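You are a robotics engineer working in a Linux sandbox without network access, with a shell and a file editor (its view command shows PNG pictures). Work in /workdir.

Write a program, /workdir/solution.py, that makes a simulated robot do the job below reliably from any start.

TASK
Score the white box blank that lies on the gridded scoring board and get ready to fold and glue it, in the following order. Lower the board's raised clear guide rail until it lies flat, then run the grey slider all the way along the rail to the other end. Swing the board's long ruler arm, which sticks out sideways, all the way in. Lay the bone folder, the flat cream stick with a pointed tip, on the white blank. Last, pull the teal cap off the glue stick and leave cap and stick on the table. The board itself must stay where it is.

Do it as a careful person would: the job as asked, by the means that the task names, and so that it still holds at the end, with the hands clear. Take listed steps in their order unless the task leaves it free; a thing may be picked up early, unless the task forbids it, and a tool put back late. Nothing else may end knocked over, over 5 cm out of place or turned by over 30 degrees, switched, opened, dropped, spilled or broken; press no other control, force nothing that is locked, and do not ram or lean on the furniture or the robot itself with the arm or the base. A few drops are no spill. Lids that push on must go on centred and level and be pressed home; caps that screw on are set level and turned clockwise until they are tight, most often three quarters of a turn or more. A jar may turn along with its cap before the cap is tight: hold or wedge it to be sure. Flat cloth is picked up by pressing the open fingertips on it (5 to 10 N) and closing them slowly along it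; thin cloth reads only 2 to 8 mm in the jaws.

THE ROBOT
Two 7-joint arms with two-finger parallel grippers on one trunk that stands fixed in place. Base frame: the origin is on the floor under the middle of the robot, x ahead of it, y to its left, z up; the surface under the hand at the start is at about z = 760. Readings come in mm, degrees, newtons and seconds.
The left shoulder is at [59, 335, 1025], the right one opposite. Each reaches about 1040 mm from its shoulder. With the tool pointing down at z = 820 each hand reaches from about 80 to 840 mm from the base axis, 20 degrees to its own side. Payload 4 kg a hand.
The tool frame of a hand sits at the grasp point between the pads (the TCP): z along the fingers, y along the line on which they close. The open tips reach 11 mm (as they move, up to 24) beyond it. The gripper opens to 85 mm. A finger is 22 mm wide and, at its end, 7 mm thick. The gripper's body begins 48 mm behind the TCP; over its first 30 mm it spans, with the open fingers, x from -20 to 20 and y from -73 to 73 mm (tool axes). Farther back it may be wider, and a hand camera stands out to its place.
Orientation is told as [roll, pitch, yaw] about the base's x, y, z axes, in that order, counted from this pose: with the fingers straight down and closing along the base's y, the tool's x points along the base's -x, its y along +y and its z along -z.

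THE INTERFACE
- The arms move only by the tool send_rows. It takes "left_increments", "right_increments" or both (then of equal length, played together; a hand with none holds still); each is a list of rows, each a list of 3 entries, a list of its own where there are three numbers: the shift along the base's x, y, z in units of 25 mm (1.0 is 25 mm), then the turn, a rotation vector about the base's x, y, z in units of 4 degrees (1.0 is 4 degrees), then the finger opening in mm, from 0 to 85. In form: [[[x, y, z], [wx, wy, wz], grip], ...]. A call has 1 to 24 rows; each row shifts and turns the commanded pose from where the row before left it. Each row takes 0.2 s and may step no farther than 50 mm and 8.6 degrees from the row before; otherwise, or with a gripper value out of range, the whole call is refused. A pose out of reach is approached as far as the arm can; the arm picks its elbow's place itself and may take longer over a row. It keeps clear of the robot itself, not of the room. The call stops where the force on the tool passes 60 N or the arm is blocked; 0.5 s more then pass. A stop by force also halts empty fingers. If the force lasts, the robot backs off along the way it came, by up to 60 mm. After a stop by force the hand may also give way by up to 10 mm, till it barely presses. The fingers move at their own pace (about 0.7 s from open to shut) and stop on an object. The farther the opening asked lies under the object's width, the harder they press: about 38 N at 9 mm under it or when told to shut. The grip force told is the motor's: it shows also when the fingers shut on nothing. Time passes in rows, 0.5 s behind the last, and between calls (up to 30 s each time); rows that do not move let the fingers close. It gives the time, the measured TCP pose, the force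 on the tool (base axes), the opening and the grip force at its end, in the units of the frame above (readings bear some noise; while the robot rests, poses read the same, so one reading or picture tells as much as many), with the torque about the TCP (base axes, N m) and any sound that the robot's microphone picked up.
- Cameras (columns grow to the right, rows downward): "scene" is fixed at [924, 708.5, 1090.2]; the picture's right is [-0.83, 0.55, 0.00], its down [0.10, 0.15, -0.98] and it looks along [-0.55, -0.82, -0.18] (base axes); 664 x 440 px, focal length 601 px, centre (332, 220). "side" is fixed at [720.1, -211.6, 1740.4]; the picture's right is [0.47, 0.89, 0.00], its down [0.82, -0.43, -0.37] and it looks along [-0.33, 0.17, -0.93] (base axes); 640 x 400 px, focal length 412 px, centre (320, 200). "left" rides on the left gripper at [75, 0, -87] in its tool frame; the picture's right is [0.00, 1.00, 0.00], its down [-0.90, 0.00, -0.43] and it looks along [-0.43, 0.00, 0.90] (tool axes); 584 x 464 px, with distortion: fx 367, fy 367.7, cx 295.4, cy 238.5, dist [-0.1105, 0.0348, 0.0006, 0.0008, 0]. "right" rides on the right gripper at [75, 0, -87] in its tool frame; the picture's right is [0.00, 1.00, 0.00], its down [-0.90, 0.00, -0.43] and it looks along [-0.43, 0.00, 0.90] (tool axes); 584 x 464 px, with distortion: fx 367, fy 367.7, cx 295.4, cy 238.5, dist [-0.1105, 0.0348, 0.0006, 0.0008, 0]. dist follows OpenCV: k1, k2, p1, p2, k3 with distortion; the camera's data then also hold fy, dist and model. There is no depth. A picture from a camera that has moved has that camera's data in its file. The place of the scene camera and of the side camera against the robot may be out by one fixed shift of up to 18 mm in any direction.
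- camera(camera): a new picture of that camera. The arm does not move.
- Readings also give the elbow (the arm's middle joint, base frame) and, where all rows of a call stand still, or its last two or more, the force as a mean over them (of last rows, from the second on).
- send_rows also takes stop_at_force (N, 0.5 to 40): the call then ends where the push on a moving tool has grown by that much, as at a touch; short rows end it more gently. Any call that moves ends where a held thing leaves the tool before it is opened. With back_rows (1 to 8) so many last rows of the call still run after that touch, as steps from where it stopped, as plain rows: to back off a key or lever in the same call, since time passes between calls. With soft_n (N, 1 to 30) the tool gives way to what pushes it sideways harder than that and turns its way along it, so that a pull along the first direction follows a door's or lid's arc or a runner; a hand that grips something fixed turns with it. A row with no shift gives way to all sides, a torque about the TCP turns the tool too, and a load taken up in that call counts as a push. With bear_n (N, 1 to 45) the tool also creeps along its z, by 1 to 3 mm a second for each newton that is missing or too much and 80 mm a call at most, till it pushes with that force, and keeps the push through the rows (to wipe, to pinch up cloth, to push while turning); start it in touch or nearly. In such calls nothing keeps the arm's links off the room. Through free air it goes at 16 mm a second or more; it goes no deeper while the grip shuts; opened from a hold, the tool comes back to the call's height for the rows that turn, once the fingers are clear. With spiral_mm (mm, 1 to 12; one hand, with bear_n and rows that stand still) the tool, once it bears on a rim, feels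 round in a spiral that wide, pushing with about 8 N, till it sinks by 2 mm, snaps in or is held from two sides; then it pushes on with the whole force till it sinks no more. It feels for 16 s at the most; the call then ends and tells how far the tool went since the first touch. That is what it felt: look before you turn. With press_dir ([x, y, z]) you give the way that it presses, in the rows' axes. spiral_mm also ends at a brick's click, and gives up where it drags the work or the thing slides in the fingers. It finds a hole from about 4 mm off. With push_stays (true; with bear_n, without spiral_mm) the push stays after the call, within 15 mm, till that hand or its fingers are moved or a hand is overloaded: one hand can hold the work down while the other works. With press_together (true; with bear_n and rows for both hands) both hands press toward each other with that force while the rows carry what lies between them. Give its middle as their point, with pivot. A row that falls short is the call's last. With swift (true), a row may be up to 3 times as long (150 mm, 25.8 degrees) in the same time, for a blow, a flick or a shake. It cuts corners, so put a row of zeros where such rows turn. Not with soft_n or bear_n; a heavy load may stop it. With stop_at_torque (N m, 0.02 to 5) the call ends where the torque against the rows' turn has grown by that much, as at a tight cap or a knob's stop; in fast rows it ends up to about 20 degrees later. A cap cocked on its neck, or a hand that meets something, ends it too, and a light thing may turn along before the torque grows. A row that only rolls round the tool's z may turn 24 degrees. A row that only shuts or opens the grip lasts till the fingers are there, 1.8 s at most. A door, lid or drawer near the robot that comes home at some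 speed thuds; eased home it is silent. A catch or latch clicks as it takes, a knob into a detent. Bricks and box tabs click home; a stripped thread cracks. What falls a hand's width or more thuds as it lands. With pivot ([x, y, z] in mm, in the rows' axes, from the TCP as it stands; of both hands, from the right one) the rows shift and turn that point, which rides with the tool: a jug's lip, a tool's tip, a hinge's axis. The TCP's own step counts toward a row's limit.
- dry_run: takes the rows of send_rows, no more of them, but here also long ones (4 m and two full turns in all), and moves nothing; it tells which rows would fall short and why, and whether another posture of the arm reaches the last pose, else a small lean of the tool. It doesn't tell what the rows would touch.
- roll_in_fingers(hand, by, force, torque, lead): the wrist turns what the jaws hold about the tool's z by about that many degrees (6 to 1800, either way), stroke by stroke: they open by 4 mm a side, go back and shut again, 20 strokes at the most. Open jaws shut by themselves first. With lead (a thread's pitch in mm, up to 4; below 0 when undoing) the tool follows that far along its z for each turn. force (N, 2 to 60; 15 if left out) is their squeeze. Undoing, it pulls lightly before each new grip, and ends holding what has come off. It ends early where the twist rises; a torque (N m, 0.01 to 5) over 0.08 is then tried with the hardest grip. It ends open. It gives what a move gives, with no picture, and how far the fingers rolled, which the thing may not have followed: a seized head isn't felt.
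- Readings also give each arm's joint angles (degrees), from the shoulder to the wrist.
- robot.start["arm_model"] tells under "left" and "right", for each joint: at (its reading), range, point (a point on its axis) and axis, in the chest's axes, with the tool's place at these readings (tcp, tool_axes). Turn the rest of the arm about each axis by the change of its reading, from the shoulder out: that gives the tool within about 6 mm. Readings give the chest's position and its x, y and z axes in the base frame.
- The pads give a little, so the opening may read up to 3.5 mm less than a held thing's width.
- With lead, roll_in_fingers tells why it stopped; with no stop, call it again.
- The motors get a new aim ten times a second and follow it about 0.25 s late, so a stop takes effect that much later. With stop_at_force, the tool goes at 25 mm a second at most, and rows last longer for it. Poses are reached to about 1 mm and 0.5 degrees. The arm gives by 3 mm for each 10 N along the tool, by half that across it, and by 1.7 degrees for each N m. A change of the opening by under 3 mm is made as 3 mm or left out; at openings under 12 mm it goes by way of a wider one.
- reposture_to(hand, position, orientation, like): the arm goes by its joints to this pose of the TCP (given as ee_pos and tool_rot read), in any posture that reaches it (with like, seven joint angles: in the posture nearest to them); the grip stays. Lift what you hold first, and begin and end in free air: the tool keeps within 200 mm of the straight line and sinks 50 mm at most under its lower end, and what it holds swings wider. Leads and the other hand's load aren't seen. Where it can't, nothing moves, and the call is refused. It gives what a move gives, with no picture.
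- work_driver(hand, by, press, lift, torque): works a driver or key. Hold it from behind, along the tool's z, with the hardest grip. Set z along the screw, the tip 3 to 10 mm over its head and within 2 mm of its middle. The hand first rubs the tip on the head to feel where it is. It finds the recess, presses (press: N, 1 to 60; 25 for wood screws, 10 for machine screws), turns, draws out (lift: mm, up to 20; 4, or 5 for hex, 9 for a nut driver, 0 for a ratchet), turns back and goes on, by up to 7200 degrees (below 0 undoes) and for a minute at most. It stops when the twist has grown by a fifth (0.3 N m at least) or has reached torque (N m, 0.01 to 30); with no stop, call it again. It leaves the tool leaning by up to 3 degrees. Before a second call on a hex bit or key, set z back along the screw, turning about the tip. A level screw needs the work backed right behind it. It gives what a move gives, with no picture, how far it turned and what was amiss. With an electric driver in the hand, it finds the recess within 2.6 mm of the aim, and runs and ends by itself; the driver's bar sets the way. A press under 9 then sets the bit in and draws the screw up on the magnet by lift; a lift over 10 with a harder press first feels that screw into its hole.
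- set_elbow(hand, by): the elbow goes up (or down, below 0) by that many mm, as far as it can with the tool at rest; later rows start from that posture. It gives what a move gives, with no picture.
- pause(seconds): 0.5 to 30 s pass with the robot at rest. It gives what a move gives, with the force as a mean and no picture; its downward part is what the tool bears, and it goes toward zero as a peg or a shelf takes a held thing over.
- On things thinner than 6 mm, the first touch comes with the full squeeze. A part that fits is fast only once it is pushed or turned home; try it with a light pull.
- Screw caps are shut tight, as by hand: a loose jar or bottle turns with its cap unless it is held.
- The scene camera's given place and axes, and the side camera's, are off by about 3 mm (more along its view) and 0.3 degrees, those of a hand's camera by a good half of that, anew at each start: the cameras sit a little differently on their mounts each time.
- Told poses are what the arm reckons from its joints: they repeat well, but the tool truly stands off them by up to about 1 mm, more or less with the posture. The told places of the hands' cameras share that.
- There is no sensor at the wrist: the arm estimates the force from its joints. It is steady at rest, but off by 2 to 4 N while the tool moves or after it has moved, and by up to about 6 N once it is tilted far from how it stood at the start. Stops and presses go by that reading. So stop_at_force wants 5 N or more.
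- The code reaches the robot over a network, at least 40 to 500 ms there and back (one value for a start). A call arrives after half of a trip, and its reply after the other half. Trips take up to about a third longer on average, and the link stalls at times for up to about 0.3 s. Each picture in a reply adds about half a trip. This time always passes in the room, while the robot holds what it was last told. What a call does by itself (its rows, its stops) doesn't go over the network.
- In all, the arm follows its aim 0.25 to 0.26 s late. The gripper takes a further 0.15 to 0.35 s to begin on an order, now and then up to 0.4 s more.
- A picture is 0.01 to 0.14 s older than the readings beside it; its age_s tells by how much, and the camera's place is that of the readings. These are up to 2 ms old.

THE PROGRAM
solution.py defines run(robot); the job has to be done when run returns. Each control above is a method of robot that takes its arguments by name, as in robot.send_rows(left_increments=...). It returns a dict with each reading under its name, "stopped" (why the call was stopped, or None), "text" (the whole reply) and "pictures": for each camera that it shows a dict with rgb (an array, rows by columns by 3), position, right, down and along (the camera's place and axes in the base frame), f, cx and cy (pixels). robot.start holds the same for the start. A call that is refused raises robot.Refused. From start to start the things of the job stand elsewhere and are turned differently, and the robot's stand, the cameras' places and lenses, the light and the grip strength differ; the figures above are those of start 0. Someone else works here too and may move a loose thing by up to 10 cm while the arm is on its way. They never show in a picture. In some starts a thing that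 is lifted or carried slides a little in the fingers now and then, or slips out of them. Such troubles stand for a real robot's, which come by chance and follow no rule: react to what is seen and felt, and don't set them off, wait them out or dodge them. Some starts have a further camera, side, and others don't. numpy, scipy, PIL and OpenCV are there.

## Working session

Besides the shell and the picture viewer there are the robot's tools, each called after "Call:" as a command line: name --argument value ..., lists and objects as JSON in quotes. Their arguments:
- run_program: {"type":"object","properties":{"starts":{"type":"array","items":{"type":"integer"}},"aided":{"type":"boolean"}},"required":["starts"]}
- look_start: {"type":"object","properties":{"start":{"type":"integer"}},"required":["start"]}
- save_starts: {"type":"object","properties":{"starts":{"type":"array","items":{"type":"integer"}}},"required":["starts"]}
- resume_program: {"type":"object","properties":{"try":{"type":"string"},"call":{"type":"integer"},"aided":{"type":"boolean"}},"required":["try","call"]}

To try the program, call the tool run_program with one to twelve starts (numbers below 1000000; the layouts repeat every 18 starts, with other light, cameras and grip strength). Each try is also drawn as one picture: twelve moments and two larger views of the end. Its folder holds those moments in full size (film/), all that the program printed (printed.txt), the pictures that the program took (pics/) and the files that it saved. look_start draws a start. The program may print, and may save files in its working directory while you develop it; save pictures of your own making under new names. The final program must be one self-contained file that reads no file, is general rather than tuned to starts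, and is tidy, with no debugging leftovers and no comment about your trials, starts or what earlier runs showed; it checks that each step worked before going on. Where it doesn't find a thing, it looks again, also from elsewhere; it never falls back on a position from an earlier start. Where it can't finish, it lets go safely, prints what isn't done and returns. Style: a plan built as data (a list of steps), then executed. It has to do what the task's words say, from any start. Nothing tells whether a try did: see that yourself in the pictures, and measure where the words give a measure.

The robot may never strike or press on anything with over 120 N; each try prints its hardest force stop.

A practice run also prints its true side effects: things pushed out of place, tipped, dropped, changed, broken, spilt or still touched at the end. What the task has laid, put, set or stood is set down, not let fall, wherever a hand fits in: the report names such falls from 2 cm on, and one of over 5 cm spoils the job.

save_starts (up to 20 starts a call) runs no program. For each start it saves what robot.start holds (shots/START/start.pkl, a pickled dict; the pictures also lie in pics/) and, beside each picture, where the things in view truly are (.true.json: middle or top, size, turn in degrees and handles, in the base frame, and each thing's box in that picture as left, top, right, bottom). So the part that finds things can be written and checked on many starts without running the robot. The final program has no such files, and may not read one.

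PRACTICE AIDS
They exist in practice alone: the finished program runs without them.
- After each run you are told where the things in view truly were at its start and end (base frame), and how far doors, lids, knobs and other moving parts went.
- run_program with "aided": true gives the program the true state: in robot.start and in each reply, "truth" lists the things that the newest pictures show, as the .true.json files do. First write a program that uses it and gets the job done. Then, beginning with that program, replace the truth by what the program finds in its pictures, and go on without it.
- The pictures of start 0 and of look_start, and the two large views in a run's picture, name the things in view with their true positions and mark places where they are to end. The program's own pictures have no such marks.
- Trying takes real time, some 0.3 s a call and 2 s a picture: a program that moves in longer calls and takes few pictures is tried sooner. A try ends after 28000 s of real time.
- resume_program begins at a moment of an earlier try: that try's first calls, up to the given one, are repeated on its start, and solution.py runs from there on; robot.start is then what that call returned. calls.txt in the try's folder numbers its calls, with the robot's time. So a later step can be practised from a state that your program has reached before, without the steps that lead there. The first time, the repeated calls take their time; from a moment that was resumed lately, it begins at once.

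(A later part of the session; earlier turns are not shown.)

Call:
run_program --starts '[5011,5012,5013,5014,5015,5016,5017,5018,5019,5020,5021,5022]'

```text
start 5011: the program ran to its end; ended at 296 s after 143 calls; force stops 0; side effects: none; picture: runs/044_start5011/film.png
truly, at the start (base frame, mm): clear guide rail middle [602.0, 115.0, 813.0], turned to 91.0 degrees (shut 0.0, open 92.0); scoring slider middle [758.0, 120.0, 823.0], slid to 0.0 (shut 0.0, open 305.0); swing-out ruler middle [454.0, -195.0, 773.0], turned to 0.0 degrees (shut 88.0, open 0.0); bone folder middle [558.0, -326.0, 763.0], turned 80.0 degrees; white box blank middle [610.0, 20.0, 779.0], its own corners [[501.0, 78.0, 779.0], [503.0, -42.0, 779.0], [719.0, -38.0, 779.0], [717.0, 83.0, 779.0]], 100% lying open; glue stick middle [535.0, 280.0, 801.0], turned -90.0 degrees; glue stick cap middle [535.0, 280.0, 839.0], turned -90.0 degrees; scoring board middle [600.0, 0.0, 774.0], turned -90.0 degrees; scoring button middle [758.0, 128.0, 822.0], slid to -0.0 (shut 0.0, open 2.0)
truly, at the end (base frame, mm): clear guide rail middle [602.0, 88.0, 783.0], turned to -0.0 degrees (shut 0.0, open 92.0); scoring slider middle [453.0, 78.0, 787.0], slid to 305.0 (shut 0.0, open 305.0); swing-out ruler middle [542.0, -112.0, 773.0], turned to 88.0 degrees (shut 88.0, open 0.0); bone folder middle [610.0, 10.0, 782.0], turned 1.0 degrees; white box blank middle [610.0, 20.0, 779.0], its own corners [[501.0, 78.0, 779.0], [503.0, -42.0, 779.0], [719.0, -38.0, 779.0], [717.0, 83.0, 779.0]], 100% lying open; glue stick middle [534.0, 281.0, 801.0], turned -90.0 degrees; glue stick cap middle [595.0, 316.0, 773.0], turned -89.0 degrees; pulpboard coaster middle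 [685.0, -490.0, 761.0], turned -88.0 degrees; scoring button middle [453.0, 78.0, 795.0], slid to -0.0 (shut 0.0, open 2.0); note card middle [682.0, -635.0, 760.0], its own corners [[647.0, -570.0, 760.0], [641.0, -696.0, 760.0], [717.0, -700.0, 760.0], [723.0, -574.0, 760.0]], 100% lying open; scored card base middle [760.0, 495.0, 760.0], its own corners [[650.0, 561.0, 761.0], [655.0, 421.0, 761.0], [870.0, 429.0, 761.0], [865.0, 569.0, 761.0]], 100% lying open; rubber stamp middle [772.0, -505.0, 773.0], turned -81.0 degrees; orange box blank middle [765.0, 335.0, 760.0], its own corners [[660.0, 401.0, 761.0], [654.0, 280.0, 761.0], [870.0, 269.0, 761.0], [876.0, 390.0, 761.0]], 100% lying open; rubber stamp middle [757.0, -588.0, 773.0], turned -111.0 degrees
truly, parts that move: clear guide rail turns from 0 (shut) to 92 (open) degrees: 91 at the start, -0 to 91 on the way, -0 at the end; scoring slider slides from 0 (shut) to 305 (open) mm: 0 at the start, 0 to 305 on the way, 305 at the end; swing-out ruler turns from 88 (shut) to 0 (open) degrees: 0 at the start, 0 to 88 on the way, 88 at the end; scoring button slides from 0 (shut) to 2 (open) mm: -0 at the start, -0 to -0 on the way, -0 at the end; punch ram slides from 0 (shut) to 11 (open) mm: -0 at the start, -0 to -0 on the way, -0 at the end; punch lever turns from 0 (shut) to 8 (open) degrees: -0 at the start, -0 to -0 on the way, -0 at the end; orange ink pad lid turns from 0 (shut) to 150 (open) degrees: -0 at the start, -0 to -0 on the way, -0 at the end
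Done: bring the arms into their working posture
Done: find the scoring board
Done: lower the guide rail
Done: run the slider to the other end
Done: clear the ruler's way
Done: swing the ruler half way in
Done: see that the ruler's way is still clear
Done: swing the ruler all the way in
Done: lay the bone folder on the blank
Done: pull the cap off the glue stick
Done: leave the cap standing on the table
Done: take the hands away

start 5012: the program ran to its end; ended at 241 s after 121 calls; force stops 0; side effects: none; picture: runs/044_start5012/film.png
truly, at the start (base frame, mm): clear guide rail middle [602.0, 115.0, 813.0], turned to 91.0 degrees (shut 0.0, open 92.0); scoring slider middle [758.0, 120.0, 823.0], slid to 0.0 (shut 0.0, open 305.0); swing-out ruler middle [454.0, -195.0, 773.0], turned to 0.0 degrees (shut 88.0, open 0.0); bone folder middle [633.0, -365.0, 763.0], turned -75.0 degrees; white box blank middle [610.0, 20.0, 779.0], its own corners [[501.0, 78.0, 779.0], [503.0, -43.0, 779.0], [719.0, -38.0, 779.0], [717.0, 82.0, 779.0]], 100% lying open; glue stick middle [535.0, 280.0, 801.0], turned -90.0 degrees; glue stick cap middle [535.0, 280.0, 839.0], turned -90.0 degrees; scoring board middle [600.0, 0.0, 774.0], turned -90.0 degrees; scoring button middle [758.0, 127.0, 822.0], slid to -0.0 (shut 0.0, open 2.0); orange box blank middle [765.0, 335.0, 760.0], its own corners [[660.0, 401.0, 761.0], [654.0, 280.0, 761.0], [870.0, 269.0, 761.0], [876.0, 389.0, 761.0]], 100% lying open; pulpboard coaster middle [685.0, -490.0, 761.0], turned -88.0 degrees; grid sheet middle [798.0, -49.0, 760.0], its own corners [[658.0, 167.0, 760.0], [658.0, -265.0, 760.0], [938.0, -265.0, 760.0], [938.0, 167.0, 760.0]], 100% lying open
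truly, at the end (base frame, mm): clear guide rail middle [602.0, 87.0, 783.0], turned to -0.0 degrees (shut 0.0, open 92.0); scoring slider middle [453.0, 78.0, 787.0], slid to 305.0 (shut 0.0, open 305.0); swing-out ruler middle [542.0, -113.0, 773.0], turned to 88.0 degrees (shut 88.0, open 0.0); bone folder middle [612.0, 15.0, 782.0], turned 1.0 degrees; white box blank middle [610.0, 22.0, 779.0], its own corners [[502.0, 81.0, 779.0], [503.0, -40.0, 779.0], [719.0, -36.0, 779.0], [717.0, 84.0, 779.0]], 100% lying open; glue stick middle [535.0, 280.0, 801.0], turned -90.0 degrees; glue stick cap middle [594.0, 319.0, 773.0], turned -90.0 degrees; pulpboard coaster middle [685.0, -490.0, 761.0], turned -88.0 degrees; scoring button middle [453.0, 78.0, 795.0], slid to -0.0 (shut 0.0, open 2.0); note card middle [682.0, -635.0, 760.0], its own corners [[647.0, -570.0, 760.0], [640.0, -697.0, 760.0], [717.0, -701.0, 760.0], [723.0, -574.0, 760.0]], 100% lying open; scored card base middle [760.0, 495.0, 760.0], its own corners [[650.0, 561.0, 761.0], [655.0, 421.0, 761.0], [870.0, 429.0, 761.0], [866.0, 568.0, 761.0]], 100% lying open; rubber stamp middle [772.0, -505.0, 773.0], turned -81.0 degrees; orange box blank middle [765.0, 335.0, 760.0], its own corners [[660.0, 401.0, 761.0], [654.0, 280.0, 761.0], [870.0, 269.0, 761.0], [876.0, 389.0, 761.0]], 100% lying open; rubber stamp middle [757.0, -588.0, 773.0], turned -111.0 degrees
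truly, parts that move: clear guide rail turns from 0 (shut) to 92 (open) degrees: 91 at the start, -0 to 91 on the way, -0 at the end; scoring slider slides from 0 (shut) to 305 (open) mm: 0 at the start, 0 to 305 on the way, 305 at the end; swing-out ruler turns from 88 (shut) to 0 (open) degrees: 0 at the start, 0 to 88 on the way, 88 at the end; scoring button slides from 0 (shut) to 2 (open) mm: -0 at the start, -0 to -0 on the way, -0 at the end; punch ram slides from 0 (shut) to 11 (open) mm: -0 at the start, -0 to -0 on the way, -0 at the end; punch lever turns from 0 (shut) to 8 (open) degrees: -0 at the start, -0 to -0 on the way, -0 at the end; orange ink pad lid turns from 0 (shut) to 150 (open) degrees: -0 at the start, -0 to -0 on the way, -0 at the end
Done: bring the arms into their working posture
Done: find the scoring board
Done: lower the guide rail
Done: run the slider to the other end
Done: clear the ruler's way
Done: swing the ruler half way in
Done: see that the ruler's way is still clear
Done: swing the ruler all the way in
Done: lay the bone folder on the blank
Done: pull the cap off the glue stick
Done: leave the cap standing on the table
Done: take the hands away

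start 5013: the program ran to its end; ended at 314 s after 152 calls; force stops 0; side effects: none; picture: runs/044_start5013/film.png
truly, at the start (base frame, mm): clear guide rail middle [502.0, 115.0, 813.0], turned to 91.0 degrees (shut 0.0, open 92.0); scoring slider middle [658.0, 120.0, 823.0], slid to 0.0 (shut 0.0, open 305.0); swing-out ruler middle [354.0, -195.0, 773.0], turned to 0.0 degrees (shut 88.0, open 0.0); bone folder middle [485.0, -314.0, 763.0], turned 111.0 degrees; white box blank middle [510.0, 20.0, 779.0], its own corners [[401.0, 78.0, 779.0], [403.0, -43.0, 779.0], [619.0, -38.0, 779.0], [617.0, 82.0, 779.0]], 100% lying open; glue stick middle [435.0, 280.0, 801.0], turned -90.0 degrees; glue stick cap middle [435.0, 280.0, 839.0], turned -90.0 degrees; scoring button middle [658.0, 127.0, 822.0], slid to -0.0 (shut 0.0, open 2.0); scoring board middle [500.0, 0.0, 774.0], turned -90.0 degrees; orange box blank middle [665.0, 335.0, 760.0], its own corners [[560.0, 401.0, 761.0], [554.0, 280.0, 761.0], [770.0, 269.0, 761.0], [776.0, 389.0, 761.0]], 100% lying open; grid sheet middle [698.0, -49.0, 760.0], its own corners [[558.0, 167.0, 760.0], [558.0, -265.0, 760.0], [838.0, -265.0, 760.0], [838.0, 167.0, 760.0]], 100% lying open
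truly, at the end (base frame, mm): clear guide rail middle [502.0, 87.0, 783.0], turned to -0.0 degrees (shut 0.0, open 92.0); scoring slider middle [353.0, 78.0, 788.0], slid to 305.0 (shut 0.0, open 305.0); swing-out ruler middle [442.0, -113.0, 773.0], turned to 88.0 degrees (shut 88.0, open 0.0); bone folder middle [512.0, 13.0, 783.0], turned -179.0 degrees; white box blank middle [510.0, 20.0, 779.0], its own corners [[400.0, 78.0, 779.0], [403.0, -43.0, 779.0], [619.0, -38.0, 780.0], [616.0, 83.0, 780.0]], 100% lying open; glue stick middle [435.0, 280.0, 801.0], turned -90.0 degrees; glue stick cap middle [488.0, 325.0, 773.0], turned -92.0 degrees; pulpboard coaster middle [585.0, -490.0, 761.0], turned -88.0 degrees; rubber stamp middle [672.0, -505.0, 773.0], turned -81.0 degrees; scored card base middle [660.0, 495.0, 760.0], its own corners [[550.0, 561.0, 761.0], [555.0, 421.0, 761.0], [770.0, 429.0, 761.0], [766.0, 568.0, 761.0]], 100% lying open; note card middle [582.0, -635.0, 760.0], its own corners [[547.0, -570.0, 760.0], [540.0, -697.0, 760.0], [617.0, -701.0, 760.0], [623.0, -574.0, 760.0]], 100% lying open; orange box blank middle [665.0, 335.0, 760.0], its own corners [[560.0, 401.0, 761.0], [554.0, 280.0, 761.0], [770.0, 269.0, 761.0], [776.0, 389.0, 761.0]], 100% lying open; rubber stamp middle [657.0, -588.0, 773.0], turned -111.0 degrees; paper offcut middle [705.0, -371.0, 760.0], its own corners [[641.0, -366.0, 760.0], [679.0, -430.0, 760.0], [769.0, -376.0, 760.0], [731.0, -312.0, 760.0]], 100% lying open; folded scrap paper middle [713.0, -362.0, 763.0], its own corners [[654.0, -339.0, 760.0], [706.0, -425.0, 760.0], [706.0, -424.0, 761.0], [655.0, -339.0, 761.0]], 51% lying open; folded paper slip middle [717.0, -351.0, 769.0], its own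 corners [[674.0, -332.0, 762.0], [709.0, -398.0, 762.0], [711.0, -397.0, 763.0], [676.0, -331.0, 763.0]], 52% lying open
truly, parts that move: clear guide rail turns from 0 (shut) to 92 (open) degrees: 91 at the start, -0 to 91 on the way, -0 at the end; scoring slider slides from 0 (shut) to 305 (open) mm: 0 at the start, 0 to 305 on the way, 305 at the end; swing-out ruler turns from 88 (shut) to 0 (open) degrees: 0 at the start, 0 to 88 on the way, 88 at the end; scoring button slides from 0 (shut) to 2 (open) mm: -0 at the start, -0 to -0 on the way, -0 at the end; punch ram slides from 0 (shut) to 11 (open) mm: -0 at the start, -0 to -0 on the way, -0 at the end; punch lever turns from 0 (shut) to 8 (open) degrees: -0 at the start, -0 to -0 on the way, -0 at the end; orange ink pad lid turns from 0 (shut) to 150 (open) degrees: -0 at the start, -0 to -0 on the way, -0 at the end
Done: bring the arms into their working posture
Done: find the scoring board
Done: lower the guide rail
Done: run the slider to the other end
Done: clear the ruler's way
Done: swing the ruler half way in
Done: see that the ruler's way is still clear
Done: swing the ruler all the way in
lay the bone folder on the blank: the right hand did not get there: stopped in row 9 (right hand): the held thing left the tool; the commanded pose is now the measured one
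Done: lay the bone folder on the blank
Done: pull the cap off the glue stick
Done: leave the cap standing on the table
Done: take the hands away

start 5014: the program ran to its end; ended at 246 s after 113 calls; force stops 0; side effects: none; picture: runs/044_start5014/film.png
truly, at the start (base frame, mm): clear guide rail middle [552.0, 115.0, 813.0], turned to 91.0 degrees (shut 0.0, open 92.0); scoring slider middle [708.0, 120.0, 823.0], slid to 0.0 (shut 0.0, open 305.0); swing-out ruler middle [404.0, -195.0, 773.0], turned to 0.0 degrees (shut 88.0, open 0.0); bone folder middle [500.0, -399.0, 763.0], turned 73.0 degrees; white box blank middle [560.0, 20.0, 779.0], its own corners [[451.0, 78.0, 779.0], [453.0, -43.0, 779.0], [669.0, -38.0, 779.0], [667.0, 82.0, 779.0]], 100% lying open; glue stick middle [485.0, 280.0, 801.0], turned -90.0 degrees; glue stick cap middle [485.0, 280.0, 839.0], turned -90.0 degrees; scoring board middle [550.0, 0.0, 774.0], turned -90.0 degrees; scoring button middle [708.0, 127.0, 822.0], slid to -0.0 (shut 0.0, open 2.0)
truly, at the end (base frame, mm): clear guide rail middle [552.0, 87.0, 783.0], turned to -0.0 degrees (shut 0.0, open 92.0); scoring slider middle [403.0, 78.0, 787.0], slid to 305.0 (shut 0.0, open 305.0); swing-out ruler middle [492.0, -113.0, 773.0], turned to 88.0 degrees (shut 88.0, open 0.0); bone folder middle [558.0, 13.0, 782.0], turned 1.0 degrees; white box blank middle [560.0, 20.0, 779.0], its own corners [[451.0, 78.0, 779.0], [453.0, -43.0, 779.0], [669.0, -38.0, 779.0], [667.0, 82.0, 779.0]], 100% lying open; glue stick middle [486.0, 279.0, 801.0], turned -90.0 degrees; glue stick cap middle [541.0, 322.0, 773.0], turned -90.0 degrees; pulpboard coaster middle [635.0, -490.0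, 761.0], turned -88.0 degrees; note card middle [632.0, -635.0, 760.0], its own corners [[597.0, -570.0, 760.0], [590.0, -697.0, 760.0], [667.0, -701.0, 760.0], [673.0, -574.0, 760.0]], 100% lying open; scored card base middle [710.0, 495.0, 760.0], its own corners [[600.0, 561.0, 761.0], [605.0, 421.0, 761.0], [820.0, 429.0, 761.0], [816.0, 568.0, 761.0]], 100% lying open; rubber stamp middle [722.0, -505.0, 773.0], turned -81.0 degrees; orange box blank middle [715.0, 335.0, 760.0], its own corners [[610.0, 401.0, 761.0], [604.0, 280.0, 761.0], [820.0, 269.0, 761.0], [826.0, 389.0, 761.0]], 100% lying open; rubber stamp middle [707.0, -588.0, 773.0], turned -111.0 degrees; scoring button middle [403.0, 78.0, 795.0], slid to -0.0 (shut 0.0, open 2.0); paper offcut middle [755.0, -371.0, 760.0], its own corners [[691.0, -366.0, 760.0], [729.0, -430.0, 760.0], [819.0, -376.0, 760.0], [781.0, -312.0, 760.0]], 100% lying open; folded scrap paper middle [763.0, -362.0, 763.0], its own corners [[704.0, -339.0, 760.0], [756.0, -425.0, 760.0], [756.0, -424.0, 761.0], [705.0, -339.0, 761.0]], 51% lying open
truly, parts that move: clear guide rail turns from 0 (shut) to 92 (open) degrees: 91 at the start, -0 to 91 on the way, -0 at the end; scoring slider slides from 0 (shut) to 305 (open) mm: 0 at the start, 0 to 305 on the way, 305 at the end; swing-out ruler turns from 88 (shut) to 0 (open) degrees: 0 at the start, 0 to 88 on the way, 88 at the end; scoring button slides from 0 (shut) to 2 (open) mm: -0 at the start, -0 to -0 on the way, -0 at the end; punch ram slides from 0 (shut) to 11 (open) mm: -0 at the start, -0 to -0 on the way, -0 at the end; orange ink pad lid turns from 0 (shut) to 150 (open) degrees: -0 at the start, -0 to -0 on the way, -0 at the end; punch lever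 turns from 0 (shut) to 8 (open) degrees: -0 at the start, -0 to -0 on the way, -0 at the end
Done: bring the arms into their working posture
Done: find the scoring board
Done: lower the guide rail
Done: run the slider to the other end
Done: clear the ruler's way
Done: swing the ruler half way in
Done: see that the ruler's way is still clear
Done: swing the ruler all the way in
Done: lay the bone folder on the blank
Done: pull the cap off the glue stick
Done: leave the cap standing on the table
Done: take the hands away

start 5015: the program ran to its end; ended at 287 s after 150 calls; force stops 0; side effects: none; picture: runs/044_start5015/film.png
truly, at the start (base frame, mm): clear guide rail middle [552.0, 115.0, 813.0], turned to 91.0 degrees (shut 0.0, open 92.0); scoring slider middle [708.0, 120.0, 823.0], slid to 0.0 (shut 0.0, open 305.0); swing-out ruler middle [404.0, -195.0, 773.0], turned to 0.0 degrees (shut 88.0, open 0.0); bone folder middle [516.0, -268.0, 763.0], turned 37.0 degrees; white box blank middle [560.0, 20.0, 779.0], its own corners [[451.0, 78.0, 779.0], [453.0, -43.0, 779.0], [669.0, -38.0, 779.0], [667.0, 82.0, 779.0]], 100% lying open; glue stick middle [485.0, 280.0, 801.0], turned -90.0 degrees; glue stick cap middle [485.0, 280.0, 839.0], turned -90.0 degrees; scoring board middle [550.0, 0.0, 774.0], turned -90.0 degrees; folded paper slip middle [767.0, -351.0, 769.0], its own corners [[724.0, -332.0, 762.0], [759.0, -398.0, 762.0], [761.0, -397.0, 763.0], [726.0, -331.0, 763.0]], 52% lying open; scoring button middle [708.0, 127.0, 822.0], slid to -0.0 (shut 0.0, open 2.0); paper offcut middle [755.0, -371.0, 760.0], its own corners [[691.0, -366.0, 760.0], [729.0, -430.0, 760.0], [819.0, -376.0, 760.0], [781.0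, -312.0, 760.0]], 100% lying open; folded scrap paper middle [763.0, -362.0, 763.0], its own corners [[704.0, -339.0, 760.0], [756.0, -425.0, 760.0], [756.0, -424.0, 761.0], [705.0, -339.0, 761.0]], 51% lying open; pulpboard coaster middle [635.0, -490.0, 761.0], turned -88.0 degrees; grid sheet middle [748.0, -49.0, 760.0], its own corners [[608.0, 167.0, 760.0], [608.0, -265.0, 760.0], [888.0, -265.0, 760.0], [888.0, 167.0, 760.0]], 100% lying open
truly, at the end (base frame, mm): clear guide rail middle [552.0, 87.0, 782.0], turned to -0.0 degrees (shut 0.0, open 92.0); scoring slider middle [403.0, 78.0, 787.0], slid to 305.0 (shut 0.0, open 305.0); swing-out ruler middle [492.0, -113.0, 773.0], turned to 88.0 degrees (shut 88.0, open 0.0); bone folder middle [563.0, 12.0, 782.0], turned 1.0 degrees; white box blank middle [560.0, 20.0, 779.0], its own corners [[451.0, 78.0, 779.0], [453.0, -42.0, 779.0], [669.0, -38.0, 779.0], [667.0, 82.0, 779.0]], 100% lying open; glue stick middle [487.0, 278.0, 801.0], turned -90.0 degrees; glue stick cap middle [543.0, 321.0, 773.0], turned -90.0 degrees; pulpboard coaster middle [635.0, -490.0, 761.0], turned -88.0 degrees; note card middle [632.0, -635.0, 760.0], its own corners [[597.0, -570.0, 760.0], [590.0, -697.0, 760.0], [667.0, -701.0, 760.0], [673.0, -574.0, 760.0]], 100% lying open; rubber stamp middle [722.0, -505.0, 773.0], turned -81.0 degrees; scored card base middle [710.0, 495.0, 760.0], its own corners [[600.0, 561.0, 761.0], [605.0, 421.0, 761.0], [820.0, 429.0, 761.0], [816.0, 568.0, 761.0]], 100% lying open; orange box blank middle [715.0, 335.0, 760.0], its own corners [[610.0, 401.0, 761.0], [604.0, 280.0, 761.0], [820.0, 269.0, 761.0], [826.0, 389.0, 761.0]], 100% lying open; rubber stamp middle [707.0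, -588.0, 773.0], turned -111.0 degrees; scoring button middle [403.0, 78.0, 795.0], slid to -0.0 (shut 0.0, open 2.0); paper offcut middle [755.0, -371.0, 760.0], its own corners [[691.0, -366.0, 760.0], [729.0, -430.0, 760.0], [819.0, -376.0, 760.0], [781.0, -312.0, 760.0]], 100% lying open
truly, parts that move: clear guide rail turns from 0 (shut) to 92 (open) degrees: 91 at the start, -0 to 91 on the way, -0 at the end; scoring slider slides from 0 (shut) to 305 (open) mm: 0 at the start, 0 to 305 on the way, 305 at the end; swing-out ruler turns from 88 (shut) to 0 (open) degrees: 0 at the start, 0 to 88 on the way, 88 at the end; scoring button slides from 0 (shut) to 2 (open) mm: -0 at the start, -0 to -0 on the way, -0 at the end; punch ram slides from 0 (shut) to 11 (open) mm: -0 at the start, -0 to -0 on the way, -0 at the end; punch lever turns from 0 (shut) to 8 (open) degrees: -0 at the start, -0 to -0 on the way, -0 at the end; orange ink pad lid turns from 0 (shut) to 150 (open) degrees: -0 at the start, -0 to -0 on the way, -0 at the end
Done: bring the arms into their working posture
Done: find the scoring board
Done: lower the guide rail
Done: run the slider to the other end
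Done: clear the ruler's way
Done: swing the ruler half way in
Done: see that the ruler's way is still clear
Done: swing the ruler all the way in
Done: lay the bone folder on the blank
Done: pull the cap off the glue stick
Done: leave the cap standing on the table
Done: take the hands away

start 5016: the program ran to its end; ended at 297 s after 121 calls; force stops 0; side effects: none; picture: runs/044_start5016/film.png
truly, at the start (base frame, mm): clear guide rail middle [602.0, 65.0, 813.0], turned to 91.0 degrees (shut 0.0, open 92.0); scoring slider middle [758.0, 70.0, 823.0], slid to 0.0 (shut 0.0, open 305.0); swing-out ruler middle [454.0, -246.0, 773.0], turned to 0.0 degrees (shut 88.0, open 0.0); bone folder middle [620.0, -375.0, 763.0], turned -104.0 degrees; white box blank middle [610.0, -30.0, 779.0], its own corners [[501.0, 28.0, 779.0], [503.0, -93.0, 779.0], [719.0, -88.0, 779.0], [717.0, 32.0, 779.0]], 100% lying open; glue stick middle [535.0, 230.0, 801.0], turned -90.0 degrees; glue stick cap middle [535.0, 230.0, 839.0], turned -90.0 degrees; scoring board middle [600.0, -50.0, 774.0], turned -90.0 degrees; scoring button middle [758.0, 77.0, 822.0], slid to -0.0 (shut 0.0, open 2.0); pulpboard coaster middle [685.0, -540.0, 761.0], turned -88.0 degrees
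truly, at the end (base frame, mm): clear guide rail middle [602.0, 37.0, 783.0], turned to -0.0 degrees (shut 0.0, open 92.0); scoring slider middle [454.0, 28.0, 788.0], slid to 304.6 (shut 0.0, open 305.0); swing-out ruler middle [542.0, -163.0, 773.0], turned to 88.0 degrees (shut 88.0, open 0.0); bone folder middle [609.0, -39.0, 783.0], turned -179.0 degrees; white box blank middle [611.0, -30.0, 779.0], its own corners [[501.0, 28.0, 779.0], [504.0, -92.0, 779.0], [720.0, -88.0, 779.0], [717.0, 33.0, 779.0]], 100% lying open; glue stick middle [535.0, 231.0, 801.0], turned -90.0 degrees; glue stick cap middle [595.0, 268.0, 773.0], turned -90.0 degrees; pulpboard coaster middle [685.0, -540.0, 761.0], turned -88.0 degrees; scored card base middle [760.0, 445.0, 760.0], its own corners [[650.0, 511.0, 761.0], [655.0, 371.0, 761.0], [870.0, 379.0, 761.0], [866.0, 518.0, 761.0]], 100% lying open; rubber stamp middle [772.0, -555.0, 773.0], turned -81.0 degrees; note card middle [682.0, -685.0, 760.0], its own corners [[647.0, -620.0, 760.0], [640.0, -747.0, 760.0], [717.0, -751.0, 760.0], [723.0, -624.0, 760.0]], 100% lying open
truly, parts that move: clear guide rail turns from 0 (shut) to 92 (open) degrees: 91 at the start, -0 to 91 on the way, -0 at the end; scoring slider slides from 0 (shut) to 305 (open) mm: 0 at the start, 0 to 304.6 on the way, 304.6 at the end; swing-out ruler turns from 88 (shut) to 0 (open) degrees: 0 at the start, 0 to 88 on the way, 88 at the end; scoring button slides from 0 (shut) to 2 (open) mm: -0 at the start, -0 to -0 on the way, -0 at the end; punch ram slides from 0 (shut) to 11 (open) mm: -0 at the start, -0 to -0 on the way, -0 at the end; punch lever turns from 0 (shut) to 8 (open) degrees: -0 at the start, -0 to -0 on the way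, -0 at the end; orange ink pad lid turns from 0 (shut) to 150 (open) degrees: -0 at the start, -0 to -0 on the way, -0 at the end
Done: bring the arms into their working posture
Done: find the scoring board
Done: lower the guide rail
Done: run the slider to the other end
Done: clear the ruler's way
Done: swing the ruler half way in
Done: see that the ruler's way is still clear
Done: swing the ruler all the way in
Done: lay the bone folder on the blank
Done: pull the cap off the glue stick
Done: leave the cap standing on the table
Done: take the hands away

start 5017: the program ran to its end; ended at 266 s after 113 calls; force stops 0; side effects: none; picture: runs/044_start5017/film.png
truly, at the start (base frame, mm): clear guide rail middle [552.0, 115.0, 813.0], turned to 91.0 degrees (shut 0.0, open 92.0); scoring slider middle [708.0, 120.0, 823.0], slid to 0.0 (shut 0.0, open 305.0); swing-out ruler middle [404.0, -195.0, 773.0], turned to 0.0 degrees (shut 88.0, open 0.0); bone folder middle [517.0, -396.0, 763.0], turned -8.0 degrees; white box blank middle [560.0, 20.0, 779.0], its own corners [[451.0, 78.0, 779.0], [453.0, -43.0, 779.0], [669.0, -38.0, 779.0], [667.0, 82.0, 779.0]], 100% lying open; glue stick middle [485.0, 280.0, 801.0], turned -90.0 degrees; glue stick cap middle [485.0, 280.0, 839.0], turned -90.0 degrees; scoring button middle [708.0, 127.0, 822.0], slid to -0.0 (shut 0.0, open 2.0); scoring board middle [550.0, 0.0, 774.0], turned -90.0 degrees; orange box blank middle [715.0, 335.0, 760.0], its own corners [[610.0, 401.0, 761.0], [604.0, 280.0, 761.0], [820.0, 269.0, 761.0], [826.0, 389.0, 761.0]], 100% lying open; scored card base middle [710.0, 495.0, 760.0], its own corners [[600.0, 561.0, 761.0], [605.0, 421.0, 761.0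], [820.0, 429.0, 761.0], [816.0, 568.0, 761.0]], 100% lying open; grid sheet middle [748.0, -49.0, 760.0], its own corners [[608.0, 167.0, 760.0], [608.0, -265.0, 760.0], [888.0, -265.0, 760.0], [888.0, 167.0, 760.0]], 100% lying open
truly, at the end (base frame, mm): clear guide rail middle [551.0, 87.0, 782.0], turned to -0.0 degrees (shut 0.0, open 92.0); scoring slider middle [402.0, 78.0, 787.0], slid to 305.0 (shut 0.0, open 305.0); swing-out ruler middle [492.0, -113.0, 773.0], turned to 88.0 degrees (shut 88.0, open 0.0); bone folder middle [557.0, 12.0, 782.0], turned 1.0 degrees; white box blank middle [560.0, 20.0, 779.0], its own corners [[451.0, 78.0, 779.0], [453.0, -42.0, 779.0], [669.0, -37.0, 779.0], [666.0, 83.0, 779.0]], 100% lying open; glue stick middle [485.0, 281.0, 801.0], turned -90.0 degrees; glue stick cap middle [542.0, 321.0, 773.0], turned -90.0 degrees; pulpboard coaster middle [635.0, -490.0, 761.0], turned -88.0 degrees; note card middle [632.0, -635.0, 760.0], its own corners [[597.0, -570.0, 760.0], [590.0, -697.0, 760.0], [667.0, -701.0, 760.0], [673.0, -574.0, 760.0]], 100% lying open; scored card base middle [710.0, 495.0, 760.0], its own corners [[600.0, 561.0, 761.0], [605.0, 421.0, 761.0], [820.0, 429.0, 761.0], [816.0, 568.0, 761.0]], 100% lying open; rubber stamp middle [722.0, -505.0, 773.0], turned -81.0 degrees; orange box blank middle [715.0, 335.0, 760.0], its own corners [[610.0, 401.0, 761.0], [604.0, 280.0, 761.0], [820.0, 269.0, 761.0], [826.0, 389.0, 761.0]], 100% lying open; rubber stamp middle [707.0, -588.0, 773.0], turned -111.0 degrees; scoring button middle [402.0, 78.0, 795.0], slid to -0.0 (shut 0.0, open 2.0); paper offcut middle [755.0, -371.0, 760.0], its own corners [[691.0, -366.0, 760.0], [729.0, -430.0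, 760.0], [819.0, -376.0, 760.0], [781.0, -312.0, 760.0]], 100% lying open; folded scrap paper middle [763.0, -362.0, 763.0], its own corners [[704.0, -339.0, 760.0], [756.0, -425.0, 760.0], [756.0, -424.0, 761.0], [705.0, -339.0, 761.0]], 51% lying open
truly, parts that move: clear guide rail turns from 0 (shut) to 92 (open) degrees: 91 at the start, -0 to 91 on the way, -0 at the end; scoring slider slides from 0 (shut) to 305 (open) mm: 0 at the start, 0 to 305 on the way, 305 at the end; swing-out ruler turns from 88 (shut) to 0 (open) degrees: 0 at the start, 0 to 88 on the way, 88 at the end; scoring button slides from 0 (shut) to 2 (open) mm: -0 at the start, -0 to -0 on the way, -0 at the end; punch ram slides from 0 (shut) to 11 (open) mm: -0 at the start, -0 to -0 on the way, -0 at the end; orange ink pad lid turns from 0 (shut) to 150 (open) degrees: -0 at the start, -0 to -0 on the way, -0 at the end; punch lever turns from 0 (shut) to 8 (open) degrees: -0 at the start, -0 to -0 on the way, -0 at the end
Done: bring the arms into their working posture
Done: find the scoring board
Done: lower the guide rail
Done: run the slider to the other end
Done: clear the ruler's way
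Done: swing the ruler half way in
Done: see that the ruler's way is still clear
Done: swing the ruler all the way in
Done: lay the bone folder on the blank
Done: pull the cap off the glue stick
Done: leave the cap standing on the table
Done: take the hands away

start 5018: the program ran to its end; ended at 265 s after 115 calls; force stops 0; side effects: none; picture: runs/044_start5018/film.png
truly, at the start (base frame, mm): clear guide rail middle [552.0, 165.0, 813.0], turned to 91.0 degrees (shut 0.0, open 92.0); scoring slider middle [708.0, 170.0, 823.0], slid to 0.0 (shut 0.0, open 305.0); swing-out ruler middle [404.0, -145.0, 773.0], turned to 0.0 degrees (shut 88.0, open 0.0); bone folder middle [537.0, -314.0, 763.0], turned 112.0 degrees; white box blank middle [560.0, 70.0, 779.0], its own corners [[451.0, 128.0, 779.0], [453.0, 7.0, 779.0], [669.0, 12.0, 779.0], [667.0, 132.0, 779.0]], 100% lying open; glue stick middle [485.0, 330.0, 801.0], turned -90.0 degrees; glue stick cap middle [485.0, 330.0, 839.0], turned -90.0 degrees; scoring board middle [550.0, 50.0, 774.0], turned -90.0 degrees; grid sheet middle [748.0, 1.0, 760.0], its own corners [[608.0, 217.0, 760.0], [608.0, -215.0, 760.0], [888.0, -215.0, 760.0], [888.0, 217.0, 760.0]], 100% lying open; folded paper slip middle [767.0, -301.0, 769.0], its own corners [[724.0, -282.0, 762.0], [759.0, -348.0, 762.0], [761.0, -347.0, 763.0], [726.0, -281.0, 763.0]], 52% lying open; folded scrap paper middle [763.0, -312.0, 763.0], its own corners [[704.0, -289.0, 760.0], [756.0, -375.0, 760.0], [756.0, -374.0, 761.0], [705.0, -289.0, 761.0]], 51% lying open; paper offcut middle [755.0, -321.0, 760.0], its own corners [[691.0, -316.0, 760.0], [729.0, -380.0, 760.0], [819.0, -326.0, 760.0], [781.0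, -262.0, 760.0]], 100% lying open; scoring button middle [708.0, 177.0, 822.0], slid to -0.0 (shut 0.0, open 2.0); pulpboard coaster middle [635.0, -440.0, 761.0], turned -88.0 degrees; orange box blank middle [715.0, 385.0, 760.0], its own corners [[610.0, 451.0, 761.0], [604.0, 330.0, 761.0], [820.0, 319.0, 761.0], [826.0, 439.0, 761.0]], 100% lying open; rubber stamp middle [722.0, -455.0, 773.0], turned -81.0 degrees
truly, at the end (base frame, mm): clear guide rail middle [552.0, 137.0, 783.0], turned to -0.0 degrees (shut 0.0, open 92.0); scoring slider middle [403.0, 128.0, 787.0], slid to 305.0 (shut 0.0, open 305.0); swing-out ruler middle [492.0, -63.0, 773.0], turned to 88.0 degrees (shut 88.0, open 0.0); bone folder middle [558.0, 63.0, 782.0], turned -179.0 degrees; white box blank middle [559.0, 70.0, 779.0], its own corners [[449.0, 127.0, 779.0], [452.0, 7.0, 779.0], [668.0, 12.0, 779.0], [665.0, 133.0, 779.0]], 100% lying open; glue stick middle [485.0, 330.0, 801.0], turned -90.0 degrees; glue stick cap middle [540.0, 376.0, 773.0], turned -91.0 degrees; pulpboard coaster middle [635.0, -440.0, 761.0], turned -88.0 degrees; note card middle [632.0, -585.0, 760.0], its own corners [[597.0, -520.0, 760.0], [590.0, -647.0, 760.0], [667.0, -651.0, 760.0], [673.0, -524.0, 760.0]], 100% lying open; scoring button middle [403.0, 128.0, 795.0], slid to -0.0 (shut 0.0, open 2.0); rubber stamp middle [722.0, -455.0, 773.0], turned -81.0 degrees; rubber stamp middle [707.0, -538.0, 773.0], turned -111.0 degrees; orange box blank middle [715.0, 385.0, 760.0], its own corners [[610.0, 451.0, 761.0], [604.0, 330.0, 761.0], [820.0, 319.0, 761.0], [826.0, 439.0, 761.0]], 100% lying open; scored card base middle [710.0, 545.0, 760.0], its own corners [[600.0, 611.0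, 761.0], [605.0, 471.0, 761.0], [820.0, 479.0, 761.0], [816.0, 618.0, 761.0]], 100% lying open; paper offcut middle [755.0, -321.0, 760.0], its own corners [[691.0, -316.0, 760.0], [729.0, -380.0, 760.0], [819.0, -326.0, 760.0], [781.0, -262.0, 760.0]], 100% lying open; rubber stamp middle [728.0, -635.0, 773.0], turned -62.0 degrees
truly, parts that move: clear guide rail turns from 0 (shut) to 92 (open) degrees: 91 at the start, -0 to 91 on the way, -0 at the end; scoring slider slides from 0 (shut) to 305 (open) mm: 0 at the start, 0 to 305 on the way, 305 at the end; swing-out ruler turns from 88 (shut) to 0 (open) degrees: 0 at the start, 0 to 88 on the way, 88 at the end; scoring button slides from 0 (shut) to 2 (open) mm: -0 at the start, -0 to -0 on the way, -0 at the end; punch lever turns from 0 (shut) to 8 (open) degrees: -0 at the start, -0 to -0 on the way, -0 at the end; orange ink pad lid turns from 0 (shut) to 150 (open) degrees: -0 at the start, -0 to -0 on the way, -0 at the end; punch ram slides from 0 (shut) to 11 (open) mm: -0 at the start, -0 to -0 on the way, -0 at the end
bring the arms into their working posture: the left hand did not get there: the pose is out of reach
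Done: bring the arms into their working posture
Done: find the scoring board
Done: lower the guide rail
Done: run the slider to the other end
Done: clear the ruler's way
Done: swing the ruler half way in
Done: see that the ruler's way is still clear
Done: swing the ruler all the way in
Done: lay the bone folder on the blank
Done: pull the cap off the glue stick
Done: leave the cap standing on the table
Done: take the hands away

start 5019: the program ran to its end; ended at 289 s after 141 calls; force stops 0; side effects: none; picture: runs/044_start5019/film.png
truly, at the start (base frame, mm): clear guide rail middle [602.0, 65.0, 813.0], turned to 91.0 degrees (shut 0.0, open 92.0); scoring slider middle [758.0, 70.0, 823.0], slid to 0.0 (shut 0.0, open 305.0); swing-out ruler middle [454.0, -245.0, 773.0], turned to 0.0 degrees (shut 88.0, open 0.0); bone folder middle [576.0, -473.0, 763.0], turned 94.0 degrees; white box blank middle [610.0, -30.0, 779.0], its own corners [[501.0, 28.0, 779.0], [503.0, -93.0, 779.0], [719.0, -88.0, 779.0], [717.0, 32.0, 779.0]], 100% lying open; glue stick middle [535.0, 230.0, 801.0], turned -90.0 degrees; glue stick cap middle [535.0, 230.0, 839.0], turned -90.0 degrees; scoring board middle [600.0, -50.0, 774.0], turned -90.0 degrees; scoring button middle [758.0, 77.0, 822.0], slid to -0.0 (shut 0.0, open 2.0); grid sheet middle [798.0, -99.0, 760.0], its own corners [[658.0, 117.0, 760.0], [658.0, -315.0, 760.0], [938.0, -315.0, 760.0], [938.0, 117.0, 760.0]], 100% lying open
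truly, at the end (base frame, mm): clear guide rail middle [602.0, 37.0, 783.0], turned to -0.0 degrees (shut 0.0, open 92.0); scoring slider middle [454.0, 28.0, 787.0], slid to 304.5 (shut 0.0, open 305.0); swing-out ruler middle [542.0, -163.0, 773.0], turned to 88.0 degrees (shut 88.0, open 0.0); bone folder middle [608.0, -40.0, 782.0], turned -178.0 degrees; white box blank middle [610.0, -30.0, 779.0], its own corners [[501.0, 28.0, 779.0], [504.0, -92.0, 779.0], [719.0, -88.0, 779.0], [717.0, 33.0, 779.0]], 100% lying open; glue stick middle [535.0, 229.0, 801.0], turned -90.0 degrees; glue stick cap middle [615.0, 381.0, 773.0], turned -88.0 degrees; pulpboard coaster middle [685.0, -540.0, 761.0], turned -88.0 degrees; scored card base middle [760.0, 445.0, 760.0], its own corners [[650.0, 511.0, 761.0], [655.0, 371.0, 761.0], [870.0, 379.0, 761.0], [866.0, 518.0, 761.0]], 100% lying open; rubber stamp middle [772.0, -555.0, 773.0], turned -81.0 degrees; note card middle [682.0, -685.0, 760.0], its own corners [[647.0, -620.0, 760.0], [640.0, -747.0, 760.0], [717.0, -751.0, 760.0], [723.0, -624.0, 760.0]], 100% lying open
truly, parts that move: clear guide rail turns from 0 (shut) to 92 (open) degrees: 91 at the start, -0 to 91 on the way, -0 at the end; scoring slider slides from 0 (shut) to 305 (open) mm: 0 at the start, 0 to 304.5 on the way, 304.5 at the end; swing-out ruler turns from 88 (shut) to 0 (open) degrees: 0 at the start, 0 to 88 on the way, 88 at the end; scoring button slides from 0 (shut) to 2 (open) mm: -0 at the start, -0 to -0 on the way, -0 at the end; punch ram slides from 0 (shut) to 11 (open) mm: -0 at the start, -0 to -0 on the way, -0 at the end; punch lever turns from 0 (shut) to 8 (open) degrees: -0 at the start, -0 to -0 on the way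, -0 at the end; orange ink pad lid turns from 0 (shut) to 150 (open) degrees: -0 at the start, -0 to -0 on the way, -0 at the end
Done: bring the arms into their working posture
Done: find the scoring board
Done: lower the guide rail
Done: run the slider to the other end
Done: clear the ruler's way
Done: swing the ruler half way in
Done: see that the ruler's way is still clear
Done: swing the ruler all the way in
Done: lay the bone folder on the blank
pull the cap off the glue stick: the cap slipped out of the fingers
Done: pull the cap off the glue stick
Done: leave the cap standing on the table
Done: take the hands away

start 5020: the program ran to its end; ended at 297 s after 144 calls; force stops 0; side effects: none; picture: runs/044_start5020/film.png
truly, at the start (base frame, mm): clear guide rail middle [552.0, 115.0, 813.0], turned to 91.0 degrees (shut 0.0, open 92.0); scoring slider middle [708.0, 120.0, 823.0], slid to 0.0 (shut 0.0, open 305.0); swing-out ruler middle [404.0, -195.0, 773.0], turned to 0.0 degrees (shut 88.0, open 0.0); bone folder middle [475.0, -316.0, 763.0], turned 161.0 degrees; white box blank middle [560.0, 20.0, 779.0], its own corners [[451.0, 78.0, 779.0], [453.0, -43.0, 779.0], [669.0, -38.0, 779.0], [667.0, 82.0, 779.0]], 100% lying open; glue stick middle [485.0, 280.0, 801.0], turned -90.0 degrees; glue stick cap middle [485.0, 280.0, 839.0], turned -90.0 degrees; scoring board middle [550.0, 0.0, 774.0], turned -90.0 degrees; scoring button middle [708.0, 127.0, 822.0], slid to -0.0 (shut 0.0, open 2.0); folded paper slip middle [767.0, -351.0, 769.0], its own corners [[724.0, -332.0, 762.0], [759.0, -398.0, 762.0], [761.0, -397.0, 763.0], [726.0, -331.0, 763.0]], 52% lying open; paper offcut middle [755.0, -371.0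, 760.0], its own corners [[691.0, -366.0, 760.0], [729.0, -430.0, 760.0], [819.0, -376.0, 760.0], [781.0, -312.0, 760.0]], 100% lying open; folded scrap paper middle [763.0, -362.0, 763.0], its own corners [[704.0, -339.0, 760.0], [756.0, -425.0, 760.0], [756.0, -424.0, 761.0], [705.0, -339.0, 761.0]], 51% lying open; pulpboard coaster middle [635.0, -490.0, 761.0], turned -88.0 degrees; grid sheet middle [748.0, -49.0, 760.0], its own corners [[608.0, 167.0, 760.0], [608.0, -265.0, 760.0], [888.0, -265.0, 760.0], [888.0, 167.0, 760.0]], 100% lying open
truly, at the end (base frame, mm): clear guide rail middle [552.0, 87.0, 783.0], turned to -0.0 degrees (shut 0.0, open 92.0); scoring slider middle [403.0, 78.0, 787.0], slid to 305.0 (shut 0.0, open 305.0); swing-out ruler middle [492.0, -113.0, 773.0], turned to 88.0 degrees (shut 88.0, open 0.0); bone folder middle [558.0, 12.0, 782.0], turned -179.0 degrees; white box blank middle [561.0, 20.0, 779.0], its own corners [[451.0, 78.0, 779.0], [454.0, -42.0, 779.0], [670.0, -38.0, 779.0], [667.0, 83.0, 779.0]], 100% lying open; glue stick middle [485.0, 280.0, 801.0], turned -90.0 degrees; glue stick cap middle [541.0, 322.0, 773.0], turned -90.0 degrees; pulpboard coaster middle [635.0, -490.0, 761.0], turned -88.0 degrees; note card middle [632.0, -635.0, 760.0], its own corners [[597.0, -570.0, 760.0], [590.0, -697.0, 760.0], [667.0, -701.0, 760.0], [673.0, -574.0, 760.0]], 100% lying open; scored card base middle [710.0, 495.0, 760.0], its own corners [[600.0, 561.0, 761.0], [605.0, 421.0, 761.0], [820.0, 429.0, 761.0], [816.0, 568.0, 761.0]], 100% lying open; rubber stamp middle [722.0, -505.0, 773.0], turned -81.0 degrees; orange box blank middle [715.0, 335.0, 760.0], its own corners [[610.0, 401.0, 761.0], [604.0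, 280.0, 761.0], [820.0, 269.0, 761.0], [826.0, 389.0, 761.0]], 100% lying open; rubber stamp middle [707.0, -588.0, 773.0], turned -111.0 degrees; scoring button middle [403.0, 78.0, 795.0], slid to -0.0 (shut 0.0, open 2.0); paper offcut middle [755.0, -371.0, 760.0], its own corners [[691.0, -366.0, 760.0], [729.0, -430.0, 760.0], [819.0, -376.0, 760.0], [781.0, -312.0, 760.0]], 100% lying open; folded scrap paper middle [763.0, -362.0, 763.0], its own corners [[704.0, -339.0, 760.0], [756.0, -425.0, 760.0], [756.0, -424.0, 761.0], [705.0, -339.0, 761.0]], 51% lying open
truly, parts that move: clear guide rail turns from 0 (shut) to 92 (open) degrees: 91 at the start, -0 to 91 on the way, -0 at the end; scoring slider slides from 0 (shut) to 305 (open) mm: 0 at the start, 0 to 305 on the way, 305 at the end; swing-out ruler turns from 88 (shut) to 0 (open) degrees: 0 at the start, 0 to 88 on the way, 88 at the end; scoring button slides from 0 (shut) to 2 (open) mm: -0 at the start, -0 to -0 on the way, -0 at the end; punch ram slides from 0 (shut) to 11 (open) mm: -0 at the start, -0 to -0 on the way, -0 at the end; punch lever turns from 0 (shut) to 8 (open) degrees: -0 at the start, -0 to -0 on the way, -0 at the end; orange ink pad lid turns from 0 (shut) to 150 (open) degrees: -0 at the start, -0 to -0 on the way, -0 at the end
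Done: bring the arms into their working posture
Done: find the scoring board
Done: lower the guide rail
Done: run the slider to the other end
Done: clear the ruler's way
Done: swing the ruler half way in
Done: see that the ruler's way is still clear
Done: swing the ruler all the way in
Done: lay the bone folder on the blank
Done: pull the cap off the glue stick
Done: leave the cap standing on the table
Done: take the hands away

start 5021: the program ran to its end; ended at 305 s after 135 calls; force stops 0; side effects: none; picture: runs/044_start5021/film.png
truly, at the start (base frame, mm): clear guide rail middle [552.0, 115.0, 813.0], turned to 91.0 degrees (shut 0.0, open 92.0); scoring slider middle [708.0, 120.0, 823.0], slid to 0.0 (shut 0.0, open 305.0); swing-out ruler middle [404.0, -195.0, 773.0], turned to 0.0 degrees (shut 88.0, open 0.0); bone folder middle [561.0, -277.0, 763.0], turned 112.0 degrees; white box blank middle [560.0, 20.0, 779.0], its own corners [[451.0, 78.0, 779.0], [453.0, -43.0, 779.0], [669.0, -38.0, 779.0], [667.0, 82.0, 779.0]], 100% lying open; glue stick middle [485.0, 280.0, 801.0], turned -90.0 degrees; glue stick cap middle [485.0, 280.0, 839.0], turned -90.0 degrees; scoring board middle [550.0, 0.0, 774.0], turned -90.0 degrees; scoring button middle [708.0, 127.0, 822.0], slid to -0.0 (shut 0.0, open 2.0)
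truly, at the end (base frame, mm): clear guide rail middle [552.0, 87.0, 782.0], turned to -0.0 degrees (shut 0.0, open 92.0); scoring slider middle [403.0, 78.0, 787.0], slid to 305.0 (shut 0.0, open 305.0); swing-out ruler middle [492.0, -113.0, 773.0], turned to 88.0 degrees (shut 88.0, open 0.0); bone folder middle [561.0, 14.0, 782.0], turned -179.0 degrees; white box blank middle [560.0, 20.0, 779.0], its own corners [[451.0, 78.0, 779.0], [453.0, -43.0, 779.0], [669.0, -38.0, 779.0], [666.0, 82.0, 779.0]], 100% lying open; glue stick middle [485.0, 280.0, 801.0], turned -90.0 degrees; glue stick cap middle [542.0, 322.0, 773.0], turned -90.0 degrees; pulpboard coaster middle [635.0, -490.0, 761.0], turned -88.0 degrees; note card middle [632.0, -635.0, 760.0], its own corners [[597.0, -570.0, 760.0], [590.0, -697.0, 760.0], [667.0, -701.0, 760.0], [673.0, -574.0, 760.0]], 100% lying open; scored card base middle [710.0, 495.0, 760.0], its own corners [[600.0, 561.0, 761.0], [605.0, 421.0, 761.0], [820.0, 429.0, 761.0], [816.0, 568.0, 761.0]], 100% lying open; rubber stamp middle [722.0, -505.0, 773.0], turned -81.0 degrees; orange box blank middle [715.0, 335.0, 760.0], its own corners [[610.0, 401.0, 761.0], [604.0, 280.0, 761.0], [820.0, 269.0, 761.0], [826.0, 389.0, 761.0]], 100% lying open; rubber stamp middle [707.0, -588.0, 773.0], turned -111.0 degrees; scoring button middle [403.0, 78.0, 795.0], slid to -0.0 (shut 0.0, open 2.0); paper offcut middle [755.0, -371.0, 760.0], its own corners [[691.0, -366.0, 760.0], [729.0, -430.0, 760.0], [819.0, -376.0, 760.0], [781.0, -312.0, 760.0]], 100% lying open; folded scrap paper middle [763.0, -362.0, 763.0], its own corners [[704.0, -339.0, 760.0], [756.0, -425.0, 760.0], [756.0, -424.0, 761.0], [705.0, -339.0, 761.0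]], 51% lying open
truly, parts that move: clear guide rail turns from 0 (shut) to 92 (open) degrees: 91 at the start, -0 to 91 on the way, -0 at the end; scoring slider slides from 0 (shut) to 305 (open) mm: 0 at the start, 0 to 305 on the way, 305 at the end; swing-out ruler turns from 88 (shut) to 0 (open) degrees: 0 at the start, 0 to 88 on the way, 88 at the end; scoring button slides from 0 (shut) to 2 (open) mm: -0 at the start, -0 to -0 on the way, -0 at the end; punch lever turns from 0 (shut) to 8 (open) degrees: -0 at the start, -0 to -0 on the way, -0 at the end; orange ink pad lid turns from 0 (shut) to 150 (open) degrees: -0 at the start, -0 to -0 on the way, -0 at the end; punch ram slides from 0 (shut) to 11 (open) mm: -0 at the start, -0 to -0 on the way, -0 at the end
Done: bring the arms into their working posture
Done: find the scoring board
Done: lower the guide rail
Done: run the slider to the other end
Done: clear the ruler's way
Done: swing the ruler half way in
Done: see that the ruler's way is still clear
Done: swing the ruler all the way in
Done: lay the bone folder on the blank
Done: pull the cap off the glue stick
Done: leave the cap standing on the table
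Done: take the hands away

start 5022: the program ran to its end; ended at 299 s after 146 calls; force stops 0; side effects: none; picture: runs/044_start5022/film.png
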